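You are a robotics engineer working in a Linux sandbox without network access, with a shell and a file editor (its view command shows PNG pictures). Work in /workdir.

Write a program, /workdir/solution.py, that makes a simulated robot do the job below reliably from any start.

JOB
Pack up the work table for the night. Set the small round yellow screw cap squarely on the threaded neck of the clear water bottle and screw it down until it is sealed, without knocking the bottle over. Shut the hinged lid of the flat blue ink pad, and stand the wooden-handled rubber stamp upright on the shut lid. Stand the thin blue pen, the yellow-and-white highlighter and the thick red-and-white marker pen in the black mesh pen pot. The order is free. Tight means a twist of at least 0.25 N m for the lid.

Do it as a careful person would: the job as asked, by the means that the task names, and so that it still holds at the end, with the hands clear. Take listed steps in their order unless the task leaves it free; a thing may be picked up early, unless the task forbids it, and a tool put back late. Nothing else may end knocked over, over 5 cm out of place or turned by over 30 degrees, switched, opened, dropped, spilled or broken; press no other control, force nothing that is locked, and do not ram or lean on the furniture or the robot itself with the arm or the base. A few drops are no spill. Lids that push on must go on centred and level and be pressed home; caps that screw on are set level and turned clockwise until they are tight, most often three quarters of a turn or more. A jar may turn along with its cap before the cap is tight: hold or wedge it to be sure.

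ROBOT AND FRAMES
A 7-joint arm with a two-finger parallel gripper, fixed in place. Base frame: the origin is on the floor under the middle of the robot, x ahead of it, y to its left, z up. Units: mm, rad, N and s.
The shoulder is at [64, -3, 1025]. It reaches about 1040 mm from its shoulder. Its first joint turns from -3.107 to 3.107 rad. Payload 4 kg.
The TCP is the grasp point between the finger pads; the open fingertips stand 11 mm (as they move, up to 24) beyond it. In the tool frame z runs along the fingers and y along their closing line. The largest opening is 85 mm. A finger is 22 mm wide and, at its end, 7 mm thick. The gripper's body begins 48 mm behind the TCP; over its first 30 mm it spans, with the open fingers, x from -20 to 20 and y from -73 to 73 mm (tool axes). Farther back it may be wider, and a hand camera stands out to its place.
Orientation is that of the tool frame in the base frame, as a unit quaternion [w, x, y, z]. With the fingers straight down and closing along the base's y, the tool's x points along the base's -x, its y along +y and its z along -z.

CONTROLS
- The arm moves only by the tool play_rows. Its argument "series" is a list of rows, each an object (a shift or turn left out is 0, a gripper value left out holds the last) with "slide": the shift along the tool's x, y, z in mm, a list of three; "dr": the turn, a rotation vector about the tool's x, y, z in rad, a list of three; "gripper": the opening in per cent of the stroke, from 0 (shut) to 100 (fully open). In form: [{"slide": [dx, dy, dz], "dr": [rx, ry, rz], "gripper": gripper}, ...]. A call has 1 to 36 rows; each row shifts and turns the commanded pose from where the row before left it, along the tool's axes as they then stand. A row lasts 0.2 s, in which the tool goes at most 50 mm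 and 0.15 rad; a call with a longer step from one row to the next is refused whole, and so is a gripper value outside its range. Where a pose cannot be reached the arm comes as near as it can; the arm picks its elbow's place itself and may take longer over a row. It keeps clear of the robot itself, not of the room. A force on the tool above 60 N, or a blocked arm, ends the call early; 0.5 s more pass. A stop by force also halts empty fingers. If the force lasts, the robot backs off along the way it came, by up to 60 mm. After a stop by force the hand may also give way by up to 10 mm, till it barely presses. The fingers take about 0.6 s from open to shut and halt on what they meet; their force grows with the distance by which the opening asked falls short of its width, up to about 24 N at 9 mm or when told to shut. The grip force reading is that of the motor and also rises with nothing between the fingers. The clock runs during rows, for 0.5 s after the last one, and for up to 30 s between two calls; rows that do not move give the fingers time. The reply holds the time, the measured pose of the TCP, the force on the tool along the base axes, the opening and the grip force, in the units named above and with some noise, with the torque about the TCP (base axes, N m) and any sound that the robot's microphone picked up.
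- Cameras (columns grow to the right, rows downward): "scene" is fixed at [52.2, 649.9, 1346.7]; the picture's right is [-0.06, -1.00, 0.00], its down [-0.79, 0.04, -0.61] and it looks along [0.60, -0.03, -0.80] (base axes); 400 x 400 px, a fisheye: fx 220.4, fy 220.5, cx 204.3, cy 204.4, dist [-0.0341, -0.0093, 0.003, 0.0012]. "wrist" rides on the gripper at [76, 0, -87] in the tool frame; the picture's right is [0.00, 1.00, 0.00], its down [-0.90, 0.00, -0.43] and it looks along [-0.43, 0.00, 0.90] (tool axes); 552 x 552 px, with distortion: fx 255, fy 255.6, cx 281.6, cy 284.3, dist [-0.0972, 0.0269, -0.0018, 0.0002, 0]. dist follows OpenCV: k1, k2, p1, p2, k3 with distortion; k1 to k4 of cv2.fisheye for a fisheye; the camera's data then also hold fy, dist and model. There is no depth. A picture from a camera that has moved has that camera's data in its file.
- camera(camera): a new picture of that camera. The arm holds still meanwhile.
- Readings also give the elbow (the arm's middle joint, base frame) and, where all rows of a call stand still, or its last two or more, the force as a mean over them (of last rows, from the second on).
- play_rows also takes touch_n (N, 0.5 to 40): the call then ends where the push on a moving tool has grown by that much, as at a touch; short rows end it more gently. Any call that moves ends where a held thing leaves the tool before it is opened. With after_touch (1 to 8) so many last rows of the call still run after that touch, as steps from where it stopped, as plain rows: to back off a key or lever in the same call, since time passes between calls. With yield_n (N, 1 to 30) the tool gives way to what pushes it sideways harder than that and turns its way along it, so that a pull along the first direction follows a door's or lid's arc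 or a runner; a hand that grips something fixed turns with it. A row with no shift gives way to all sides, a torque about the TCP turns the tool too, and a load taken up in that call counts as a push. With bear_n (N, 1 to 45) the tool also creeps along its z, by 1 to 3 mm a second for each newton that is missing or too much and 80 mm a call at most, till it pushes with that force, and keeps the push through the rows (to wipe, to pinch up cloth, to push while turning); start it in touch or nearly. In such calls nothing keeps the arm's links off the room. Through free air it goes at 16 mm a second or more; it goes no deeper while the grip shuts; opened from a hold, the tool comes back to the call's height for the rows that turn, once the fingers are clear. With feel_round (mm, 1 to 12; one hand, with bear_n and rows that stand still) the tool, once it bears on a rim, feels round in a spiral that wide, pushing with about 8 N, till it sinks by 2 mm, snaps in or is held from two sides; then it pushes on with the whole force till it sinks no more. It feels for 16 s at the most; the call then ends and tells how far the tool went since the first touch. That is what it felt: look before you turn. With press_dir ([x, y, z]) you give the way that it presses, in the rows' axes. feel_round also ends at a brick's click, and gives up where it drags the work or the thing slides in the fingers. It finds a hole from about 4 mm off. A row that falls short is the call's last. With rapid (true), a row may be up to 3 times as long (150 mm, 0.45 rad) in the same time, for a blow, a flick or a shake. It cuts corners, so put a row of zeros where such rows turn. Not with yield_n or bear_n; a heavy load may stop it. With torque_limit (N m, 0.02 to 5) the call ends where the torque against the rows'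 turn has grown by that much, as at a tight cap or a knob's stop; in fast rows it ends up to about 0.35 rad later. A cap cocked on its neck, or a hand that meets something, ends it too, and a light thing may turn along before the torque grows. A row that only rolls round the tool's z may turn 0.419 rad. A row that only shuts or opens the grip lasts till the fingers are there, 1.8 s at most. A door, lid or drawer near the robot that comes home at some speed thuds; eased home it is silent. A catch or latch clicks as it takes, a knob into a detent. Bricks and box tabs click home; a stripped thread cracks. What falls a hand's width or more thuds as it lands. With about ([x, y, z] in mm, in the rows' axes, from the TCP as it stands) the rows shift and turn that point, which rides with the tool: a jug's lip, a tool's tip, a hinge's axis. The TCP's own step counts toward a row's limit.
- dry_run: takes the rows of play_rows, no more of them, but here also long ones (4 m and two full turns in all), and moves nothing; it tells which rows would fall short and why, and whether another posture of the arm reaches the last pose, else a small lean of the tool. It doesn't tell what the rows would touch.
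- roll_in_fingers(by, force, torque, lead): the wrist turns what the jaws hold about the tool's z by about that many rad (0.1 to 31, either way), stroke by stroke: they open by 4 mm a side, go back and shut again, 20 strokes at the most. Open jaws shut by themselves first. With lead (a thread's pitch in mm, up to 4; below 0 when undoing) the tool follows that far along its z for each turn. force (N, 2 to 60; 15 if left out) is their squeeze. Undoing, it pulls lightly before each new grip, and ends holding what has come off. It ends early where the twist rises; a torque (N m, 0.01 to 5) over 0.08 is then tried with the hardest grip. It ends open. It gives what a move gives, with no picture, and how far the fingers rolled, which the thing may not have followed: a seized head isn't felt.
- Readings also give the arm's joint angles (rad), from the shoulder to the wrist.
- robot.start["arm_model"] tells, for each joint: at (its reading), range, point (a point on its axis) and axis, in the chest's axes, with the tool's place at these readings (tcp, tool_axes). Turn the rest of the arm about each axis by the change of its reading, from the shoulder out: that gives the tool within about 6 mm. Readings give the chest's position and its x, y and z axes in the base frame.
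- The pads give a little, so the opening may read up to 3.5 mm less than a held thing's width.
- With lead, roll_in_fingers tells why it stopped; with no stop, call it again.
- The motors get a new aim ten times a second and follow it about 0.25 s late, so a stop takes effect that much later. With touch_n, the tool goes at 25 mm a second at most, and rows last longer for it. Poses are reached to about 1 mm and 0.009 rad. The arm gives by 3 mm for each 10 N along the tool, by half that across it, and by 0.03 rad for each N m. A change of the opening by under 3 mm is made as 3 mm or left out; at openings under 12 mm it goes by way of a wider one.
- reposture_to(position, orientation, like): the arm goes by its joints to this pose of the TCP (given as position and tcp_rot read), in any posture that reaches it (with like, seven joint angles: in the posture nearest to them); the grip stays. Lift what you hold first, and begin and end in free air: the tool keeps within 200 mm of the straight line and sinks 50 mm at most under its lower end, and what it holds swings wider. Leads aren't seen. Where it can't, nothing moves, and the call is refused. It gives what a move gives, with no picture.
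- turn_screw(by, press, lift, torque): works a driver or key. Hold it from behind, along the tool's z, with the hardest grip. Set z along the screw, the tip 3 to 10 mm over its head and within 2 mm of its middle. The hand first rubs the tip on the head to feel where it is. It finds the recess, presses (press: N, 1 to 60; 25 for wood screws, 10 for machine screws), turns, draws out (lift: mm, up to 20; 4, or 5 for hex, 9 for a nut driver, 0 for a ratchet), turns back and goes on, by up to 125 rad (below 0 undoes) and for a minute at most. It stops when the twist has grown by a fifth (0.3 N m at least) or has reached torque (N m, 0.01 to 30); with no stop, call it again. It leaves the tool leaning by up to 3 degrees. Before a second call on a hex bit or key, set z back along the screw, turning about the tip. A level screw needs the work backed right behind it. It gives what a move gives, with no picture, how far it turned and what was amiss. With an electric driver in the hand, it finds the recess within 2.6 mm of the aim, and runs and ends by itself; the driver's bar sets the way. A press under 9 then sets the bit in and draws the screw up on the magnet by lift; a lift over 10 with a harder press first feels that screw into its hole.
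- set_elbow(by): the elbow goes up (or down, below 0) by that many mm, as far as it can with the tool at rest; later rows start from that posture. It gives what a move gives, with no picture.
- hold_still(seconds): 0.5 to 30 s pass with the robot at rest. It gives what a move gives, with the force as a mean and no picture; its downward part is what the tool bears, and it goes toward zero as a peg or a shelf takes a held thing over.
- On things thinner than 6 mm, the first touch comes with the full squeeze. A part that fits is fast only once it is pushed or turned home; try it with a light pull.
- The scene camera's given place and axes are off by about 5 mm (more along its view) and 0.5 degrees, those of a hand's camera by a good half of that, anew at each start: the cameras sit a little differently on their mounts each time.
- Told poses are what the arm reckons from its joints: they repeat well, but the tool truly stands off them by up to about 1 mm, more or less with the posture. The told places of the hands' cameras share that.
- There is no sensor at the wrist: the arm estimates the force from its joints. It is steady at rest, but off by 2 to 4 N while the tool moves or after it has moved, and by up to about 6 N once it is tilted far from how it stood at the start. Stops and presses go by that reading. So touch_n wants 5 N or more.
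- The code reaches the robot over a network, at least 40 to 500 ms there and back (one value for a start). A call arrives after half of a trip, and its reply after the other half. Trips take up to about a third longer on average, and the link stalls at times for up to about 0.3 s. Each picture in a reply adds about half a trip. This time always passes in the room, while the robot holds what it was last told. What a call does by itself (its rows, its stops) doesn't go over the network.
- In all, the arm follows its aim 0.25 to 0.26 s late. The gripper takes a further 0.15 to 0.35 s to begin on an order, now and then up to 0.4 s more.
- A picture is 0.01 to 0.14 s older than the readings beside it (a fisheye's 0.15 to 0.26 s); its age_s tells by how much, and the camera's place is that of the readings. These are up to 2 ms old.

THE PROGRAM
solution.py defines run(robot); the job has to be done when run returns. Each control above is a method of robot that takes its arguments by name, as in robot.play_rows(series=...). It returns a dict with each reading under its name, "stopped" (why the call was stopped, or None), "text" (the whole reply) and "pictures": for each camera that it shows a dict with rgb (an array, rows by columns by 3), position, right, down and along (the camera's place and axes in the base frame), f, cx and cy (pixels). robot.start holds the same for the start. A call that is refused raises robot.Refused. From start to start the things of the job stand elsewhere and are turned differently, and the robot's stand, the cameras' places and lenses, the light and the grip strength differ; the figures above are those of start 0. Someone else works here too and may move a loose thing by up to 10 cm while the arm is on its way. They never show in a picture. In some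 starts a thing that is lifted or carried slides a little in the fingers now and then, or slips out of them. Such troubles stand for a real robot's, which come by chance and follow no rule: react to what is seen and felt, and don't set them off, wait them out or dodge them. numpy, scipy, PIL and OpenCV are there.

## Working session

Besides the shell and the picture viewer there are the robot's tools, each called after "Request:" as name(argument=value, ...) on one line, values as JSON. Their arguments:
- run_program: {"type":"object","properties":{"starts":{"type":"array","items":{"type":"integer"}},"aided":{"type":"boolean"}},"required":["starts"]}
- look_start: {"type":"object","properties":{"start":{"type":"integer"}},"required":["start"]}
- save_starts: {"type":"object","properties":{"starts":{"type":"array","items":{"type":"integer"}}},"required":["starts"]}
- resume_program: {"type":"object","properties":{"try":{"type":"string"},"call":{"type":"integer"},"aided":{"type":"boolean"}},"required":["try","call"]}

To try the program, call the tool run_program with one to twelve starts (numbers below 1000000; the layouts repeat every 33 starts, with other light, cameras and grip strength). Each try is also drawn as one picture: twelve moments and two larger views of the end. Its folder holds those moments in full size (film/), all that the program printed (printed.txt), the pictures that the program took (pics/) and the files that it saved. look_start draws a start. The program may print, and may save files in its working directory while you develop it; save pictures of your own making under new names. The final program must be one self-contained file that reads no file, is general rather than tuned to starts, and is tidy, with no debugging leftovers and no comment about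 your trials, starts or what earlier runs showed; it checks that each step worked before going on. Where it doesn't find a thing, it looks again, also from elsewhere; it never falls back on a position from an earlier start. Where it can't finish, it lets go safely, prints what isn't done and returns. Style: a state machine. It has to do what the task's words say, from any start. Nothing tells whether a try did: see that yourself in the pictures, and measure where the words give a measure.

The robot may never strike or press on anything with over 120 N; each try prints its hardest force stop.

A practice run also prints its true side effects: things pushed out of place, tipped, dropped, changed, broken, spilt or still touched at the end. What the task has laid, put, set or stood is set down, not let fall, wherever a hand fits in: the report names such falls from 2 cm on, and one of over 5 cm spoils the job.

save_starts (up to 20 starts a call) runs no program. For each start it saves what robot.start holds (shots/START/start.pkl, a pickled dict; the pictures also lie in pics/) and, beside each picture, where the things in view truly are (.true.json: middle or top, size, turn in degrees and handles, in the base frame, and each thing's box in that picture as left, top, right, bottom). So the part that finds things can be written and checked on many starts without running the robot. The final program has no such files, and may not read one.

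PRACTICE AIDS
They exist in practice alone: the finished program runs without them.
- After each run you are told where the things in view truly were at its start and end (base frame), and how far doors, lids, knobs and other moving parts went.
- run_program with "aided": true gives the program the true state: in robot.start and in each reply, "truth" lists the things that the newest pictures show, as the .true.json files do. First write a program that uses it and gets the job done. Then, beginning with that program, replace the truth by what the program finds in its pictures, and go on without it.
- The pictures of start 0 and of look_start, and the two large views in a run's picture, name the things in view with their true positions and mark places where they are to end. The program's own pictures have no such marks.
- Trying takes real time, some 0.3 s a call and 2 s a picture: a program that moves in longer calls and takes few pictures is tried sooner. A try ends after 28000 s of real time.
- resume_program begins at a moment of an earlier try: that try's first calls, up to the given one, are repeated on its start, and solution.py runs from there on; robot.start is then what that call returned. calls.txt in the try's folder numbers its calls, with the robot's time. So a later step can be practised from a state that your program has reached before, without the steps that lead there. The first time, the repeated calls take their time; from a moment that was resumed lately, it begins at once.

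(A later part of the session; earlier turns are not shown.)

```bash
            poses = [stand.raised(35.0), stand, stand.raised(35.0).backed(50.0)]
            if form is CAP_ON_EDGE:
                poses += [stand.swung(share * math.pi * stand.R[:, 1], stand.to_base(hold.pose.p)) for share in (0.25, 0.5)]
            cost = apart(place, hold.origin) / 100.0 if form is not hold.form else apart(place, middle) / 100.0
            plans.append(Plan(poses, cost))
    return plans


def quarter_turn_ways(scene, hold):
    """Turn a cap that lies open side up onto its edge, and one on its edge onto its rim."""
    return table_ways(scene, hold, CAP_ON_EDGE if hold.form is OPEN_CAP else CAP)


# ---------------------------------------------------------------------------- the job

TASKS = {PAD: "shutting the ink pad", CAP: "sealing the bottle", STAMP: "standing the stamp on the pad",
         **{pen: f"standing the {pen.name} in the pot" for pen in PENS}}
GOALS = {PAD: PAD, CAP: BOTTLE, STAMP: PAD, **dict.fromkeys(PENS, POT)}
TRIES = 8
TIGHT = 0.25
PALM_FORCE = 45.0


class Job:
    """The state machine. Each state is a method that does one step, checks it and returns the next state.

    survey -> choose -> shut_lid
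                     -> pick -> set_cap -> screw_cap -> tighten_cap
                             -> set_stamp, stand_pen, or put_down (to turn it over or to grip it better)
                     -> search (for a thing that is not where it was)
                     -> review, when nothing is left to do
    Each branch leads back to choose; a Trouble in any state leads there by way of recover.
    """

    def __init__(self, robot):
        self.scene = Scene(robot)
        self.arm = self.scene.arm
        self.task = None
        self.done = set()
        self.reviewed = False
        self.failures = dict.fromkeys([None, *TASKS], 0)
        self.forms = {PAD: PAD, BOTTLE: BOTTLE, POT: POT}
        self.screwed = 0.0
        self.span = 0.0

    def run(self):
        state = self.survey
        while state:
            say("==", state.__name__, self.task.name if self.task else "")  #DEV
            try:
                state = state()
            except Trouble as trouble:
                print(f"Trouble with {TASKS.get(self.task, 'looking round')}: {trouble}.")
                say("TROUBLE", trouble)  #DEV
                self.failures[self.task] += 1
                state = self.recover if self.failures[self.task] < TRIES + 3 else None
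                if DEV.get("stop"): return  #DEV
        self.let_go()
        for task, words in TASKS.items():
            if task.name not in DEV.get("tasks", [task.name]): continue  #DEV
            if task not in self.done:
                print(f"Not done: {words}.")

    # ---- choosing what to do

    def survey(self):
        scene = self.scene
        views = scene.survey()
        for thing in (BOTTLE, POT, *TASKS):
            scene.accept(thing, search([thing], views, scene.table, WORK_MIDDLE, WORK_REACH))
        scene.free_places = [seen.pose.p for thing, seen in scene.known.items() if thing.width]
        if not scene.free_places:
            raise Trouble("none of the loose things is to be seen")
        return self.choose

    def choose(self):
        scene = self.scene
        if not scene.free_places:
            return self.survey if self.failures[None] < 3 else None
        tasks = [task for task in TASKS if task not in self.done and self.failures[task] < TRIES
                 and (task is not STAMP or PAD in self.done)]
        tasks = [task for task in tasks if task.name in DEV.get("tasks", [task.name])]  #DEV
        if not tasks:
            self.task = None
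            return None if self.reviewed or self.failures[None] >= TRIES else self.review
        self.reviewed = False
        self.task = min(tasks, key=lambda task: self.failures[task] // 3)
        if self.missing():
            return self.search
        if self.task is PAD:
            return self.shut_lid
        return self.tighten_cap if self.task is CAP and self.forms[BOTTLE] is CAPPED_BOTTLE else self.pick

    def missing(self):
        """The things that the task needs and whose places are not known."""
        on_bottle = self.task is CAP and self.forms[BOTTLE] is CAPPED_BOTTLE
        needed = [BOTTLE] if on_bottle else [GOALS[self.task], self.task]
        return [thing for thing in needed if thing not in self.scene.known]

    def change_form(self, thing, form):
        self.forms[thing] = form
        self.scene.known[thing] = replace(self.scene.known[thing], form=form)

    def search(self):
        scene, thing = self.scene, self.missing()[0]
        if thing in PENS and thing in scene.lost and apart(scene.lost[thing], scene.place(POT)) < 100.0:
            if thing in scene.look_into_pot():
                return self.finish_task
        forms = {PAD: (PAD, SHUT_PAD), BOTTLE: (BOTTLE, CAPPED_BOTTLE), **FALLEN_FORMS}.get(thing, (thing,))
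        if not scene.locate(thing, forms):
            if thing is CAP:
                scene.lose(BOTTLE, scene.place(BOTTLE))
            raise Trouble(f"the {thing.name} is not to be seen")
        if thing in self.forms:
            self.forms[thing] = scene.known[thing].form
        if self.forms[PAD] is PAD:
            self.done -= {PAD, STAMP}
        return self.choose

    def finish_task(self):
        self.done.add(self.task)
        return self.choose

    def review(self):
        """Look once more at all that was done, and take up again what does not hold."""
        scene = self.scene
        undone = set()
        if CAP in self.done and not scene.track(BOTTLE, scene.look_round(scene.place(BOTTLE, SEALED_TOP), 220.0)):
            scene.lose(BOTTLE, scene.place(BOTTLE))
            undone.add(CAP)
        if STAMP in self.done and not self.stamp_stands():
            undone.add(STAMP)
        if self.done.intersection(PENS) and POT in scene.known:
            for pen in self.done.intersection(PENS) - scene.look_into_pot():
                scene.lose(pen, scene.place(POT))
                undone.add(pen)
        for task in undone:
            self.failures[task] += 1
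        self.done -= undone
        self.reviewed = True
        return self.choose

    def recover(self):
        """Get the hand clear. A thing that is still held is set down; one that has slipped will be looked for."""
        arm, scene = self.arm, self.scene
        arm.carrying = False
        if scene.hold:
            arm.rest(1.0)
            arm.carrying = arm.width > EMPTY
            if not arm.carrying:
                scene.lose(self.task, arm.pose.to_base(scene.hold.pose.p))
                scene.hold = None
        elif arm.opening == 0.0 and arm.width > EMPTY:
            arm.open_to(min(arm.width + 16.0, STROKE))
        in_pot = self.task in PENS and scene.hold and POT in scene.known and apart(arm.pose.p, scene.place(POT)) < 70.0
        rise = scene.table + (280.0 if in_pot or self.near_bottle() else 110.0) - arm.pose.p[2]
        if rise > 0.0:
            arm.withdraw(rise * UP)
        if scene.hold:
            return self.delivery()[2] if self.failures[self.task] % 2 and not self.missing_goal() else self.put_down
        return self.choose

    def missing_goal(self):
        return GOALS[self.task] not in self.scene.known

    def near_bottle(self):
        return BOTTLE in self.scene.known and apart(self.arm.pose.p, self.scene.place(BOTTLE)) < 50.0

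    def let_go(self):
        """Should a thing still be held at the end, lower it onto whatever is below and let go."""
        arm = self.arm
        if self.scene.hold:
            arm.carrying = False
            arm.feel_to(arm.aim.raised(self.scene.table - arm.aim.p[2]), step=5.0)
            arm.open_to(self.scene.hold.form.width + 20.0)
            arm.withdraw(100.0 * UP)

    # ---- picking up and setting down

    def delivery(self, form=None):
        """For the held thing: how to plan the next step, what that step is meant to touch, and its state."""
        form = form or self.scene.hold.form
        if form in (OPEN_CAP, CAP_ON_EDGE):
            return quarter_turn_ways, [], self.turn_cap
        ways, state = {CAP: (cap_ways, self.set_cap), STAMP: (stamp_ways, self.set_stamp)}.get(
            self.task, (pen_ways, self.stand_pen))
        return ways, [GOALS[self.task]], state

    def pick_ways(self):
        """Grasps that suit the next step as well. Failing those, any grasp, to move the thing to a better place."""
        scene, seen = self.scene, self.scene.known[self.task]
        ways, touched, state = self.delivery(seen.form)
        plans, best = [], np.inf
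        for cost, poses in sorted(grasps(seen), key=lambda group: group[0]):
            if best < cost + 2.0:
                break
            if not scene.rank([Plan(pick_path(grasp)) for grasp in poses], [self.task]):
                continue
            plans += [Plan(pick_path(grasp), cost + 20.0, self.put_down) for grasp in poses]
            hold = Hold(seen, poses[0])
            onward = scene.rank(ways(scene, hold), [self.task, *touched], hold)
            if onward:
                paths = [path for grasp in poses for path in centring_paths(grasp, seen.pose.p)] \
                    if seen.form is CAP else map(pick_path, poses)
                direct = [Plan(path, cost + onward[0].cost, state) for path in paths]
                best = min([best] + [plan.cost for plan in scene.rank(direct, [self.task])[:1]])
                plans += direct
        return plans

    def pick(self):
        arm, scene, thing = self.arm, self.scene, self.task
        arm.open_to(thing.width + 21.0)
        plan = scene.approach(thing, self.pick_ways, without=[thing])
        rise = self.come_down(plan.poses[2])
        *poses, lifted, away = (pose.raised(rise) for pose in plan.poses[2:])
        if len(poses) > 1:
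            self.centre_cap(poses)
        else:
            self.grip()
        scene.hold, arm.carrying = Hold(scene.known.pop(thing), arm.pose), True
        scene.photograph()
        arm.move(lifted, 10.0)
        arm.move(away)
        if plan.detail == self.put_down:
            self.failures[thing] += 1
        return plan.detail

    def come_down(self, grasp):
        """Lower the open fingers round the thing, and return how much higher than planned they have to stay.

        Where they are to end near the table, they touch it first, to learn its height.
        """
        arm, scene = self.arm, self.scene
        on_table = lowest_tip(grasp, self.task.width) < scene.table + 4.0
        goal = grasp.raised(scene.table - lowest_tip(grasp, arm.opening)) if on_table else grasp
        arm.move_exactly(grasp.raised(28.0))
        touched = (arm.feel_to(goal.raised(7.0), force=7.0, step=5.0)
                   or arm.feel_to(goal.raised(-11.0 if on_table else 0.0), step=1.5))
        rise = arm.pose.p[2] - goal.p[2]
        say("came down", touched, rise, arm.force)  #DEV
        if rise > 5.0:
            scene.lose(self.task, goal.p)
            raise Trouble("a finger came down on something")
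        if on_table and not touched:
            raise Trouble("the fingers did not find the table")
        if on_table:
            scene.note_table(scene.table + rise)
        elif touched:
            rise += 3.0
        arm.move_exactly(grasp.raised(rise))
        return rise

    def grip(self):
        self.arm.shut()
        say("grip", self.arm.width, self.arm.force)  #DEV
        if not -4.5 < self.arm.width - self.task.width < 3.5:
            self.scene.lose(self.task, self.arm.pose.p)
            raise Trouble("the fingers did not close on it squarely")

    def centre_cap(self, poses):
        """Grip the cap twice, at right angles, so that it ends centred in the hand both ways."""
        arm, scene = self.arm, self.scene
        self.grip()
        first = arm.pose
        arm.open_to(CAP.width + 18.0)
        for pose in poses[1:]:
            arm.move(pose)
        arm.move_exactly(poses[-1])
        self.grip()
        lines = np.array([first.R[:, 1], arm.pose.R[:, 1], UP])
        x, y, _ = np.linalg.solve(lines, np.sum(lines * [first.p, arm.pose.p, scene.known[CAP].pose.p], axis=1))
        scene.known[CAP] = replace(scene.known[CAP], x=x, y=y)

    def lower(self, stand, slack):
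        """Lower the held thing until it touches, which has to be within slack of the pose stand."""
        arm = self.arm
        touched = arm.feel_to(stand.raised(8.0), step=5.0) or arm.feel_to(stand.raised(-14.0), step=1.5)
        say("lowered", touched, arm.pose.p - stand.p, arm.force)  #DEV
        if not touched or arm.pose.p[2] - stand.p[2] > slack:
            raise Trouble("it did not touch down where it should")

    def release(self, away):
        """Let go of what stands on its support, and draw the hand away by this shift."""
        arm, scene = self.arm, self.scene
        scene.lose(self.task, arm.pose.to_base(scene.hold.pose.p))
        opening, scene.hold = scene.hold.form.width + 14.0, None
        arm.open_to(opening)
        arm.withdraw(away)

    def put_down(self, form=None):
        """Set the held thing on the table, to take it up again from there."""
        arm, scene = self.arm, self.scene
        form = form or scene.hold.form
        stand = scene.go(table_ways(scene, scene.hold, form)).poses[1]
        self.lower(stand, 20.0)
        x, y, _ = arm.pose.to_base(scene.hold.pose.p)
        heading = bearing(arm.pose.to_base(-scene.hold.pose.R[:, 2]) - arm.pose.p) if form.headings > 1 else 0.0
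        self.release(40.0 * UP)
        scene.known[self.task] = Sighting(form, x, y, scene.table, heading)
        return self.choose

    def turn_cap(self):
        return self.put_down(CAP_ON_EDGE if self.scene.hold.form is OPEN_CAP else CAP)

    # ---- the ink pad and the stamp

    def shut_lid(self):
        arm, scene = self.arm, self.scene
        arm.shut()
        if self.forms[PAD] is SHUT_PAD:
            return self.finish_task
        _, above, behind, *arc = scene.approach(PAD, lambda: lid_ways(scene), without=[PAD]).poses
        arm.move(above)
        if arm.feel_to(behind, force=7.0, step=5.0):
            raise Trouble("the fingers came down on something")
        arm.clicked = False
        arm.play([step for a, b in zip([behind, *arc], arc[:-1]) for step in (a.towards(b, 0.5), b)], touch_n=15.0)
        arm.feel_to(arc[-1].raised(-8.0), step=2.0)
        for force in (20.0, 42.0):
            arm.bear(force, [arm.aim] * 8)
            say("lid pressed", arm.force, lowest_tip(arm.pose, 0.0) - scene.table, arm.clicked)  #DEV
            if arm.clicked:
                break
        height = lowest_tip(arm.pose, 0.0) - scene.table
        arm.withdraw(50.0 * UP)
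        self.change_form(PAD, SHUT_PAD)
        if abs(height - PAD_HEIGHT) > 6.0 or not scene.track(PAD, [scene.overlook(scene.place(PAD), 260.0)]):
            scene.lose(PAD, scene.place(PAD))
            raise Trouble("the lid is not shut")
        return self.finish_task

    def set_stamp(self):
        arm, scene = self.arm, self.scene
        _, above, stand, _ = scene.approach(PAD, lambda: stamp_ways(scene, scene.hold), without=[PAD]).poses
        arm.move_exactly(above)
        self.lower(stand, 15.0)
        self.release(-70.0 * stand.R[:, 2])
        if not self.stamp_stands():
            raise Trouble("the stamp does not stand on the lid")
        return self.finish_task

    def stamp_stands(self):
        """Look whether the stamp stands upright near the middle of the shut lid."""
        scene = self.scene
        views = scene.look_round(scene.place(PAD, 40.0), 250.0)
        scene.lose(STAMP, scene.place(PAD))
        if not scene.track(PAD, views):
            scene.lose(PAD, scene.place(PAD))
            return False
        return scene.accept(STAMP, search([STAMP], views, scene.table + PAD_HEIGHT, scene.place(PAD), 15.0))

    # ---- the pens

    def stand_pen(self):
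        arm, scene = self.arm, self.scene
        _, above, _, stand, _ = scene.approach(POT, lambda: pen_ways(scene, scene.hold), without=[POT]).poses
        arm.move(above)
        self.lower(stand, 15.0)
        self.release(-60.0 * stand.R[:, 2])
        scene.in_pot = np.vstack([scene.in_pot, (stand.p - scene.place(POT))[:2]])
        if self.task not in scene.look_into_pot():
            raise Trouble("the pen is not seen in the pot")
        return self.finish_task

    # ---- the cap

    def swing(self, angle, about, shift=0.0):
        """The rows of a clockwise turn about an upright axis, with a shift on the way."""
        shares = np.linspace(0.0, 1.0, 1 + max(2, math.ceil(abs(angle) / 0.08)))[1:]
        return [self.arm.aim.swung(-share * angle * UP, about).shifted(share * shift) for share in shares]

    def set_cap(self):
        arm, scene = self.arm, self.scene
        plan = scene.approach(BOTTLE, lambda: cap_ways(scene, scene.hold), without=[BOTTLE])
        scene.pinpoint(BOTTLE, plan.poses[:3])
        seated = scene.hold.setting(scene.place(BOTTLE, CAP_SEAT + CAP.rest), bearing(plan.poses[4].R[:, 0]))
        arm.move(seated.raised(25.0))
        arm.move_exactly(seated.raised(11.0), 5.0)
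        touched = arm.feel_to(arm.aim.raised(-18.0), step=1.2)
        say("cap set", touched, arm.pose.p - seated.p, arm.force, rel_yaw(self))  #DEV
        if not touched or arm.pose.p[2] - seated.p[2] > 3.0:
            raise Trouble("the cap does not sit on the neck")
        self.span = plan.detail
        return self.screw_cap

    def screw_cap(self):
        """Start the cap on its thread with the fingers."""
        arm, scene = self.arm, self.scene
        arm.bear(10.0, [arm.aim] * 3 + self.swing(self.span, scene.place(BOTTLE)))
        say("stroke", self.span, arm.pose.to_base(scene.hold.pose.p) - scene.place(BOTTLE, CAP.rest), arm.force, rel_yaw(self))  #DEV
        self.screwed = self.span
        self.change_form(BOTTLE, CAPPED_BOTTLE)
        arm.play([arm.aim.raised(2.0)])
        self.release(-60.0 * arm.pose.R[:, 2])
        return self.tighten_cap

    def tighten_cap(self):
        """Turn the cap with the palm, pressing so hard that the table holds the bottle until the cap is tight."""
        arm, scene = self.arm, self.scene
        arm.open_to(STROKE)
        plan = scene.approach(BOTTLE, lambda: palm_ways(scene), without=[BOTTLE])
        scene.pinpoint(BOTTLE, plan.poses[:3])
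        (point, span), R = plan.detail, plan.poses[4].R
        top, twists = scene.place(BOTTLE, SEALED_TOP), []
        arm.move(Pose.putting(point, top, R).backed(70.0))
        for _ in range(math.ceil((max(4.6 - self.screwed, 0.0) + 3.0) / span)):
            top = self.palm_stroke(Pose.putting(point, top, R), point, span, twists)
        arm.withdraw(-70.0 * arm.pose.R[:, 2])
        scene.known[BOTTLE] = replace(scene.known[BOTTLE], x=top[0], y=top[1])
        twist = np.mean(twists[-14:])
        say("twists", twist, np.array(twists))  #DEV
        if twist < TIGHT + 0.04:
            raise Trouble(f"the twist is only {twist:.2f} N m")
        return self.finish_task

    def palm_stroke(self, start, point, span, twists):
        """One stroke of the palm: add what it feels to twists, and return where it leaves the cap's top."""
        arm = self.arm
        top = start.to_base(point)
        arm.move_exactly(start.raised(14.0))
        if not arm.feel_to(arm.aim.raised(-22.0), step=1.5) or arm.pose.p[2] - start.p[2] > 5.0:
            raise Trouble("the palm does not meet the cap as it should")
        say("palm", arm.pose.to_base(point) - top)  #DEV
        count = round(span / 0.2)
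        for force, angle in [(share * PALM_FORCE, 0.0) for share in (0.4, 0.7, 1.0, 1.0)] + [(PALM_FORCE, span / count)] * count:
            back_to_middle = 0.8 * (top - arm.pose.to_base(point)) * (1.0, 1.0, 0.0)
            arm.bear(force, self.swing(angle, arm.aim.to_base(point), back_to_middle))
            if angle:
                twists.append((arm.torque - np.cross(arm.pose.R @ point, arm.force) / 1000.0)[2])
        self.screwed += span
        now = arm.pose.to_base(point)
        say("palm end", now - top, arm.aim.to_base(point) - top, arm.force, np.array(twists[-count:]).mean(), rel_yaw(self))  #DEV
        arm.play(arm.steps_to(arm.aim.shifted(at_height(now - arm.aim.to_base(point), 0.3 * PALM_FORCE)), 3.0))
        arm.withdraw(14.0 * UP, 5.0)
        return at_height(now, top[2])


def run(robot):
    Job(robot).run()
E
python3 - <<'E'
import sys; sys.path.insert(0,'dev')
from ed import *
sub('30_planner.py','''        variants = [(swivel, flip) for swivel in (0.0, -0.7, 0.7) for flip in (1.0, -1.0)]
''','''        if not plans:
            return []
        variants = [(swivel, flip) for swivel in (0.0, -0.7, 0.7) for flip in (1.0, -1.0)]
''')
sub('30_planner.py','''        p = np.array([[pose.p for pose in plan.poses] for plan in plans])
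        R = np.array([[pose.R for pose in plan.poses] for plan in plans])
''','''        length = max(len(plan.poses) for plan in plans)
        paths = [plan.poses + plan.poses[-1:] * (length - len(plan.poses)) for plan in plans]
        p = np.array([[pose.p for pose in path] for path in paths])
        R = np.array([[pose.R for pose in path] for path in paths])
''')
sub('30_planner.py','for i in range(p.shape[1]):','for i in range(length):')
E
cat > dev/debug.py <<'E'
# ---- development only
import pickle, os
DEV = {"n": 0, "t": 0.0, "truth": {}, "quiet": False, "held": None}
def note(arm, reply):
    DEV["t"] = reply.get("time_s", DEV["t"])
    take_truth(reply)
    if reply.get("stopped") and "as much as was asked" not in reply["stopped"]: say("STOPPED", reply["stopped"][:90])
    for line in reply["text"].split("\n"):
        if line.lower().startswith(("sound", "heard")) or "microphone" in line: say("SOUND", line, [k for k in reply if "hear" in k or "sound" in k])
    if "out of reach" in reply["text"]: say("REACH", [l for l in reply["text"].split("\n") if "out of reach" in l])
MINE = ("lid", "water bottle", "rubber stamp", "ink pad", "pen", "pen pot", "highlighter", "marker pen")
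def take_truth(reply):
    tr = reply.get("truth")
    if tr:
        DEV["fresh"] = {t["name"]: t for t in tr}
        for n, t in DEV["fresh"].items():
            o = DEV["truth"].get(n)
            if o and n != DEV["held"] and "centre" in t and not n.endswith(" cap") and n != "ink pad lid" and np.linalg.norm(np.subtract(o["centre"], t["centre"])) > 8: say("MOVED", n, o["centre"], "->", t["centre"], o.get("yaw"), t.get("yaw"), t.get("tilt"))
        DEV["truth"].update(DEV["fresh"])
def say(*a):
    if DEV["quiet"]: return
    def f(v):
        if isinstance(v, np.ndarray): return np.array2string(v.round(2 if np.abs(v).max() < 10 else 1), separator=",", suppress_small=True, max_line_width=200).replace(" ", "") if v.size else "[]"
        if isinstance(v, (float, np.floating)): return "%.2f" % v
        return str(v)
    if __name__ == "sol": print("[%.0f]" % DEV["t"], *[f(v) for v in a], flush=True)
    else:
        with open("log.txt", "a") as log: print("[%.0f]" % DEV["t"], *[f(v) for v in a], file=log)
def form_name(form):
    return [k for k, v in globals().items() if v is form and k.isupper()][0]
def keep(reply, arm, tag="", scene=None):
    import sys
    DEV["held"] = TRUE_NAME.get(scene.hold.form.name, scene.hold.form.name) if scene is not None and scene.hold else None
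    take_truth(reply)
    DEV["n"] += 1
    f = sys._getframe(2); tag = tag or f.f_code.co_name
    pic = dict(list(reply["pictures"].values())[0])
    pic["png"] = cv2.imencode(".png", pic.pop("rgb"))[1]
    more = {}
    if scene is not None:
        more = {"mount": None if scene.mount is None else scene.mount.copy(), "table": scene.table,
                "known": {t.name: (form_name(s.form), s.x, s.y, s.support, s.heading, s.pitch, s.lid) for t, s in scene.known.items()},
                "hold": scene.hold and (form_name(scene.hold.form), scene.hold.numbers, scene.hold.as_taken)}
    pickle.dump({"pic": pic, "p": arm.pose.p, "R": arm.pose.R, "q": arm.q, "width": arm.width, "t": DEV["t"], "truth": dict(DEV["truth"]),
                 "fresh": list(DEV.get("fresh", {})), "tag": tag, **more}, open("v%03d_%s.pkl" % (DEV["n"], tag.replace(" ", "_")), "wb"))
TRUE_NAME = {"cap": "lid", "bottle": "water bottle", "stamp": "rubber stamp", "thin pen": "pen"}
CENTRE = {"highlighter": -6.8, "marker pen": -7.5, "stamp": -25.0}
def report(scene, thing, found):
    if not found: return say("find", thing.name, "NONE", "v%d" % DEV["n"])
    f = found[0]; t = DEV["truth"].get(TRUE_NAME.get(thing.name, thing.name)); err = ""
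    if t:
        c = f.pose.to_base([0, 0, CENTRE.get(thing.name, 0.0)]); err = "err %.1f,%.1f" % tuple(c[:2] - t["centre"][:2])
        if thing.width: err += ",%.1f tilt %s" % (c[2] - t["centre"][2], t.get("tilt"))
    second = max([g.agreement for g in found[1:] if apart(g.pose.p, f.pose.p) > 45] + [0])
    others = {form_name(g.form): round(g.agreement, 2) for g in found[::-1] if g.form is not f.form and apart(g.pose.p, f.pose.p) < 45}
    say("find", form_name(f.form), "%.2f/%.2f" % (f.agreement, second), f.pose.p[:2], "%.0f" % math.degrees(f.heading) if f.form.headings > 1 else "",
        "z%.1f p%.2f" % (f.support - scene.table, f.pitch) if abs(f.support - scene.table) > .01 or f.pitch else "", others or "", err, "v%d" % DEV["n"], "LOW" if f.agreement < f.form.sure else "")
def watched(hold, view, seen, agreement, moved):
    t = DEV["fresh"].get(DEV["held"]) if DEV.get("fresh") else None; err = ""
    if t: err = view.tool.to_tool(t["centre"]) - hold.pose.to_base([0, 0, CENTRE.get(hold.form.name, 0.0)])
    say("held", form_name(hold.form), "%.2f" % agreement, "bias", hold.first_seen - hold.as_taken, "change", seen - hold.first_seen, "px %.1f" % moved, "true", err, "v%d" % DEV["n"])
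def rel_yaw(job):
    if not DEV.get("rel"): return ""
    take_truth(job.scene.robot.camera(camera="scene")); take_truth(job.scene.robot.camera(camera="wrist"))
    b, c = DEV["truth"].get("water bottle"), DEV["truth"].get("lid")
    if not b or not c: return ""
    return "rel %d bottle %s yaw %d tilt %s cap %s tilt %s %s" % ((c["yaw"] - b["yaw"]) % 360, b["centre"][:2], b["yaw"], b.get("tilt"), c["centre"], c.get("tilt"), [n for n in ("water bottle", "lid") if n not in DEV["fresh"]])
E
echo 'DEV["tasks"]=["cap"]; DEV["rel"]=1; DEV["stop"]=1' > dev/x.py; python3 dev/build.py dev/x.py; python3 dev/build.py lib; python3 -m pyflakes solution.py 2>&1 | head
```

```text
built /workdir/solution.py 1804 lines
built /workdir/dev/sol.py 1801 lines
python3.13: No module named pyflakes
```

```bash
cd /workdir && wc -l src/* dev/*.py && cat dev/x.py
```

```text
    24 src/00_head.py
    85 src/10_geometry.py
   194 src/20_arm.py
   165 src/30_planner.py
   149 src/40_camera.py
   122 src/50_things.py
   162 src/60_finding.py
   251 src/70_scene.py
   580 src/80_job.py
    68 dev/base.py
     9 dev/build.py
    18 dev/data.py
    67 dev/debug.py
    16 dev/e1.py
     9 dev/e2.py
    32 dev/e3.py
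    34 dev/e4.py
     6 dev/ed.py
    24 dev/kin.py
    13 dev/mont.py
    15 dev/show.py
  1801 dev/sol.py
     8 dev/t_cal.py
    21 dev/t_cal2.py
    30 dev/t_cal3.py
    51 dev/t_col.py
    18 dev/t_find.py
    28 dev/t_geo.py
    18 dev/t_neck.py
    25 dev/t_ringz.py
     1 dev/x.py
  4044 total
DEV["tasks"]=["cap"]; DEV["rel"]=1; DEV["stop"]=1
```

```bash
cd /workdir && cat src/00* src/10* src/20* 2>/dev/null
```

```text
"""Pack up the work table: cap on the bottle, stamp on the shut ink pad, pens in the pot.

The hand camera is calibrated against the table top, and each thing is found by fitting its
shape to the colours in the pictures. A state machine then works through the job: it looks
again just before every grasp and every set-down, and checks each step before it goes on.
Units are mm, rad and N, in the base frame unless a name says otherwise.
"""
import itertools
import math
from dataclasses import dataclass, replace

import cv2
import numpy as np
from scipy.ndimage import distance_transform_edt
from scipy.optimize import least_squares, minimize
from scipy.spatial.transform import Rotation

UP = np.array([0.0, 0.0, 1.0])


class Trouble(Exception):
    """A step did not work; the state machine decides what comes next."""


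# ---------------------------------------------------------------------------- geometry

def turn(vector):
    return Rotation.from_rotvec(vector).as_matrix()


def turn_between(first, second):
    """The rotation vector, in base axes, that takes one orientation to another."""
    return Rotation.from_matrix(second @ np.swapaxes(first, -1, -2)).as_rotvec()


def level(heading):
    """The level unit vector with this heading."""
    return np.array([math.cos(heading), math.sin(heading), 0.0])


def at_height(place, z):
    return np.array([place[0], place[1], z], float)


def apart(first, second):
    """The level distance between two places."""
    return math.hypot(first[0] - second[0], first[1] - second[1])


def wrapped(angle):
    return (angle + math.pi) % (2 * math.pi) - math.pi


def bearing(place):
    return math.atan2(place[1], place[0])


def aimed(heading, tilt=0.0):
    """Fingers down, the camera on the side of heading, the tips leaning that way by tilt."""
    upright = np.column_stack([level(heading), level(heading - math.pi / 2), -UP])
    return upright @ turn([0.0, tilt, 0.0])


@dataclass(frozen=True)
class Pose:
    p: np.ndarray
    R: np.ndarray

    @staticmethod
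    def putting(tool_point, place, R):
        """The pose with orientation R that brings a point of the tool to a place."""
        return Pose(np.asarray(place, float) - R @ np.asarray(tool_point, float), R)

    def to_base(self, points):
        return np.asarray(points, float) @ self.R.T + self.p

    def to_tool(self, points):
        return (np.asarray(points, float) - self.p) @ self.R

    def carrying(self, inner):
        """Where something is that has the pose inner in these axes."""
        return Pose(self.to_base(inner.p), self.R @ inner.R)

    def seeing(self, other):
        """Another pose, in these axes."""
        return Pose(self.to_tool(other.p), self.R.T @ other.R)

    def shifted(self, by):
        return Pose(self.p + by, self.R)

    def raised(self, by):
        return self.shifted(by * UP)

    def backed(self, by):
        return self.shifted(-by * self.R[:, 2])

    def swung(self, vector, about):
        rotation = turn(vector)
        return Pose(about + rotation @ (self.p - about), rotation @ self.R)

    def towards(self, other, share):
        return Pose(self.p + share * (other.p - self.p),
                    turn(share * turn_between(self.R, other.R)) @ self.R)

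    def off(self, other):
        """The distance and the angle to another pose."""
        return np.linalg.norm(other.p - self.p), np.linalg.norm(turn_between(self.R, other.R))


# ---------------------------------------------------------------------------- the arm

STROKE = 85.0
EMPTY = 4.0
FINGER_HALF_WIDTH = 11.0
PALM = np.array([0.0, 0.0, -48.0])
PALM_HALF_WIDTH = 20.0
HAND_CAMERA = np.array([76.0, 0.0, -87.0])


def fingertip(width):
    """How far the fingertips stand beyond the TCP: they move on an arc as they close."""
    return 11.0 + 0.935 * (math.sqrt(57.15 ** 2 - (width / 2 - 4.9) ** 2) - 43.04)


def lowest_tip(pose, width):
    """The height of the lowest corner of the fingertips."""
    return pose.to_base([(side * FINGER_HALF_WIDTH, 0.0, fingertip(width)) for side in (-1, 1)])[:, 2].min()


class Kinematics:
    """Forward and inverse kinematics from the robot's own description, for many postures at once."""

    def __init__(self, start):
        model = start["arm_model"]
        chest, origin = np.array(start["chest axes"]).T, np.array(start["chest position"])
        self.axes = np.array(model["axis"]) @ chest.T
        self.axes /= np.linalg.norm(self.axes, axis=1)[:, None]
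        self.points = np.array(model["point"]) @ chest.T + origin
        self.readings = np.array(model["at"])
        self.limits = np.array(model["range"])
        self.tcp = chest @ model["tcp"] + origin
        self.tool = chest @ np.array(model["tool_axes"]).T
        tcp, tool, joints, _ = (part[0] for part in self.forward(np.zeros((1, 7))))
        self.straight_tool = tool
        self.shoulder = at_height(joints[0], joints[1, 2])
        self.upper_arm, self.forearm, self.hand = np.diff([*joints[[1, 3, 5], 2], tcp[2]])

    def forward(self, q):
        """The TCP, the tool's axes, and each joint's place and axis."""
        R, shift = np.tile(np.eye(3), (len(q), 1, 1)), np.zeros((len(q), 3))
        joints, axes = [], []
        for i, (axis, point) in enumerate(zip(self.axes, self.points)):
            joints.append(R @ point + shift)
            axes.append(R @ axis)
            R = R @ turn(np.outer(q[:, i] - self.readings[i], axis))
            shift = joints[-1] - R @ point
        return R @ self.tcp + shift, R @ self.tool, np.stack(joints, 1), np.stack(axes, 1)

    def pose(self, q):
        tcp, tool, _, _ = self.forward(q[None])
        return Pose(tcp[0], tool[0])

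    def solve(self, p, R, q, steps, keep_elbow=False):
        """The postures nearest to q that reach the poses, and whether they do so with room to spare."""
        for step in range(steps + 1):
            tcp, tool, joints, axes = self.forward(q)
            error = np.hstack([(p - tcp) / 300.0, turn_between(tool, R)])
            if step == steps:
                break
            J = np.concatenate([np.cross(axes, tcp[:, None] - joints) / 300.0, axes], 2)
            if keep_elbow:
                J[:, 2] = 0.0
            gram = np.swapaxes(J, 1, 2) @ J + 3e-4 * np.eye(6)
            change = (J @ np.linalg.solve(gram, error[..., None]))[..., 0]
            q = q + change * np.minimum(1.0, 0.4 / (np.abs(change).max(1) + 1e-9))[:, None]
        within = ((q > self.limits[:, 0] + 0.1) & (q < self.limits[:, 1] - 0.1)).all(1)
        return q, within & (q[:, 3] > 0.3) & (np.abs(error).max(1) < 0.004)

    def postures(self, p, R, swivel, flip):
        """Elbow-up postures for the poses; swivel sets the elbow aside, flip (1 or -1) bends the wrist."""
        wrist = p - self.hand * R[:, :, 2] - self.shoulder
        a, b = self.upper_arm, self.forearm
        span = np.clip(np.linalg.norm(wrist, axis=1), a - b + 1.0, a + b - 1.0)
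        q = np.zeros((len(p), 7))
        q[:, 2] = swivel
        q[:, 3] = np.arccos((span ** 2 - a ** 2 - b ** 2) / (2 * a * b))
        ahead, rise = b * np.sin(q[:, 3]) * np.cos(swivel), a + b * np.cos(q[:, 3])
        aside = -b * np.sin(q[:, 3]) * np.sin(swivel)
        outward = np.sqrt(np.maximum(wrist[:, 0] ** 2 + wrist[:, 1] ** 2 - aside ** 2, 1.0))
        q[:, 0] = np.arctan2(wrist[:, 1], wrist[:, 0]) - np.arctan2(aside, outward)
        q[:, 1] = np.arctan2(outward, wrist[:, 2]) - np.arctan2(ahead, rise)
        forearm = self.forward(q)[1] @ self.straight_tool.T
        M = np.swapaxes(forearm, 1, 2) @ R @ self.straight_tool.T
        q[:, 4] = -np.arctan2(flip * M[:, 1, 2], flip * M[:, 0, 2])
        q[:, 5] = flip * np.arccos(np.clip(M[:, 2, 2], -1.0, 1.0))
        q[:, 6] = -np.arctan2(flip * M[:, 2, 1], -flip * M[:, 2, 0])
        return self.solve(p, R, q, 6, keep_elbow=True)


class Arm:
    """The robot's controls in terms of poses. It keeps the readings and the pose last commanded."""

    def __init__(self, robot):
        self.robot = robot
        self.carrying = False
        self.clicked = False
        self.read(robot.start)
        self.aim = self.pose
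        self.opening = self.width

    def read(self, reply):
        w, x, y, z = reply["tcp_rot"]
        self.pose = Pose(np.array(reply["position"]), Rotation.from_quat([x, y, z, w]).as_matrix())
        self.q = np.array(reply["joint angles"])
        self.force = np.array(reply.get("mean force", reply["ft_force"]))
        self.torque = np.array(reply["torque"])
        self.width = reply["width"]
        self.stopped = reply["stopped"]
        self.clicked |= "heard: click" in reply["text"]
        note(self, reply)  #DEV
        if self.stopped:
            self.aim = self.pose
        if self.carrying and (self.width < EMPTY or "left the tool" in (self.stopped or "")):
            self.carrying = False
            raise Trouble("it slipped out of the fingers")

    def play(self, poses, **options):
        """Play one row for each pose; tell whether the call was stopped on the way."""
        for first in range(0, len(poses), 36):
            rows = []
            for pose in poses[first:first + 36]:
                rows.append({"slide": self.aim.to_tool(pose.p).tolist(),
                             "dr": (turn_between(self.aim.R, pose.R) @ self.aim.R).tolist()})
                self.aim = pose
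            self.read(self.robot.play_rows(series=rows, **options))
            if self.stopped:
                return True
        return False

    def steps_to(self, goal, step):
        distance, angle = self.aim.off(goal)
        count = max(1, math.ceil(distance / step), math.ceil(angle / 0.1))
        return [self.aim.towards(goal, (i + 1) / count) for i in range(count)]

    def check_arrival(self):
        distance, angle = self.pose.off(self.aim)
        if self.stopped or distance > 5.0 or angle > 0.04:
            say("off", distance, angle, self.pose.p - self.aim.p, turn_between(self.aim.R, self.pose.R), self.q, self.force)  #DEV
            self.aim = self.pose
            raise Trouble("the hand did not get where it was sent")

    def move(self, goal, step=25.0):
        """Go in a straight line through free air."""
        self.play(self.steps_to(goal, step))
        self.check_arrival()

    def move_exactly(self, goal, step=25.0):
        self.move(goal, step)
        for _ in range(3):
            if self.pose.off(goal)[0] < 0.7:
                break
            self.aim = self.aim.towards(self.pose, 0.6)
            self.move(goal)

    def withdraw(self, by, step=12.0):
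        """Leave a contact by this shift, and take the commanded pose from the readings again."""
        self.play(self.steps_to(self.aim.shifted(by), step) + [self.aim.shifted(by)])
        self.aim = self.pose

    def feel_to(self, goal, force=6.0, step=3.0):
        """Go gently towards goal; tell whether something was touched on the way."""
        return self.play(self.steps_to(goal, step), touch_n=force)

    def bear(self, force, poses):
        """Go through the poses while pushing straight down."""
        return self.play(poses, bear_n=force, press_dir=(-UP @ self.aim.R).tolist())

    def open_to(self, opening):
        if abs(opening - self.opening) > 0.5:
            self.opening, self.carrying = opening, False
            self.read(self.robot.play_rows(series=[{"gripper": 100.0 * opening / STROKE}] * 2))

    def shut(self):
        self.open_to(0.0)

    def rest(self, seconds=0.5):
        self.read(self.robot.hold_still(seconds=seconds))

    def take_posture(self, q, pose):
        """Go by the joints to the posture q, which has this pose; tell whether the arm took it."""
        x, y, z, w = Rotation.from_matrix(pose.R).as_quat().tolist()
        try:
            reply = self.robot.reposture_to(position=pose.p.tolist(), orientation=[w, x, y, z], like=q.tolist())
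        except self.robot.Refused:
            say("refused", self.q, q, pose.p)  #DEV
            return False
        self.aim = pose
        self.read(reply)
        self.check_arrival()
        if np.abs(self.q - q).max() > 0.3: say("other posture", self.q, q)  #DEV
        return np.abs(self.q - q).max() < 0.3
```

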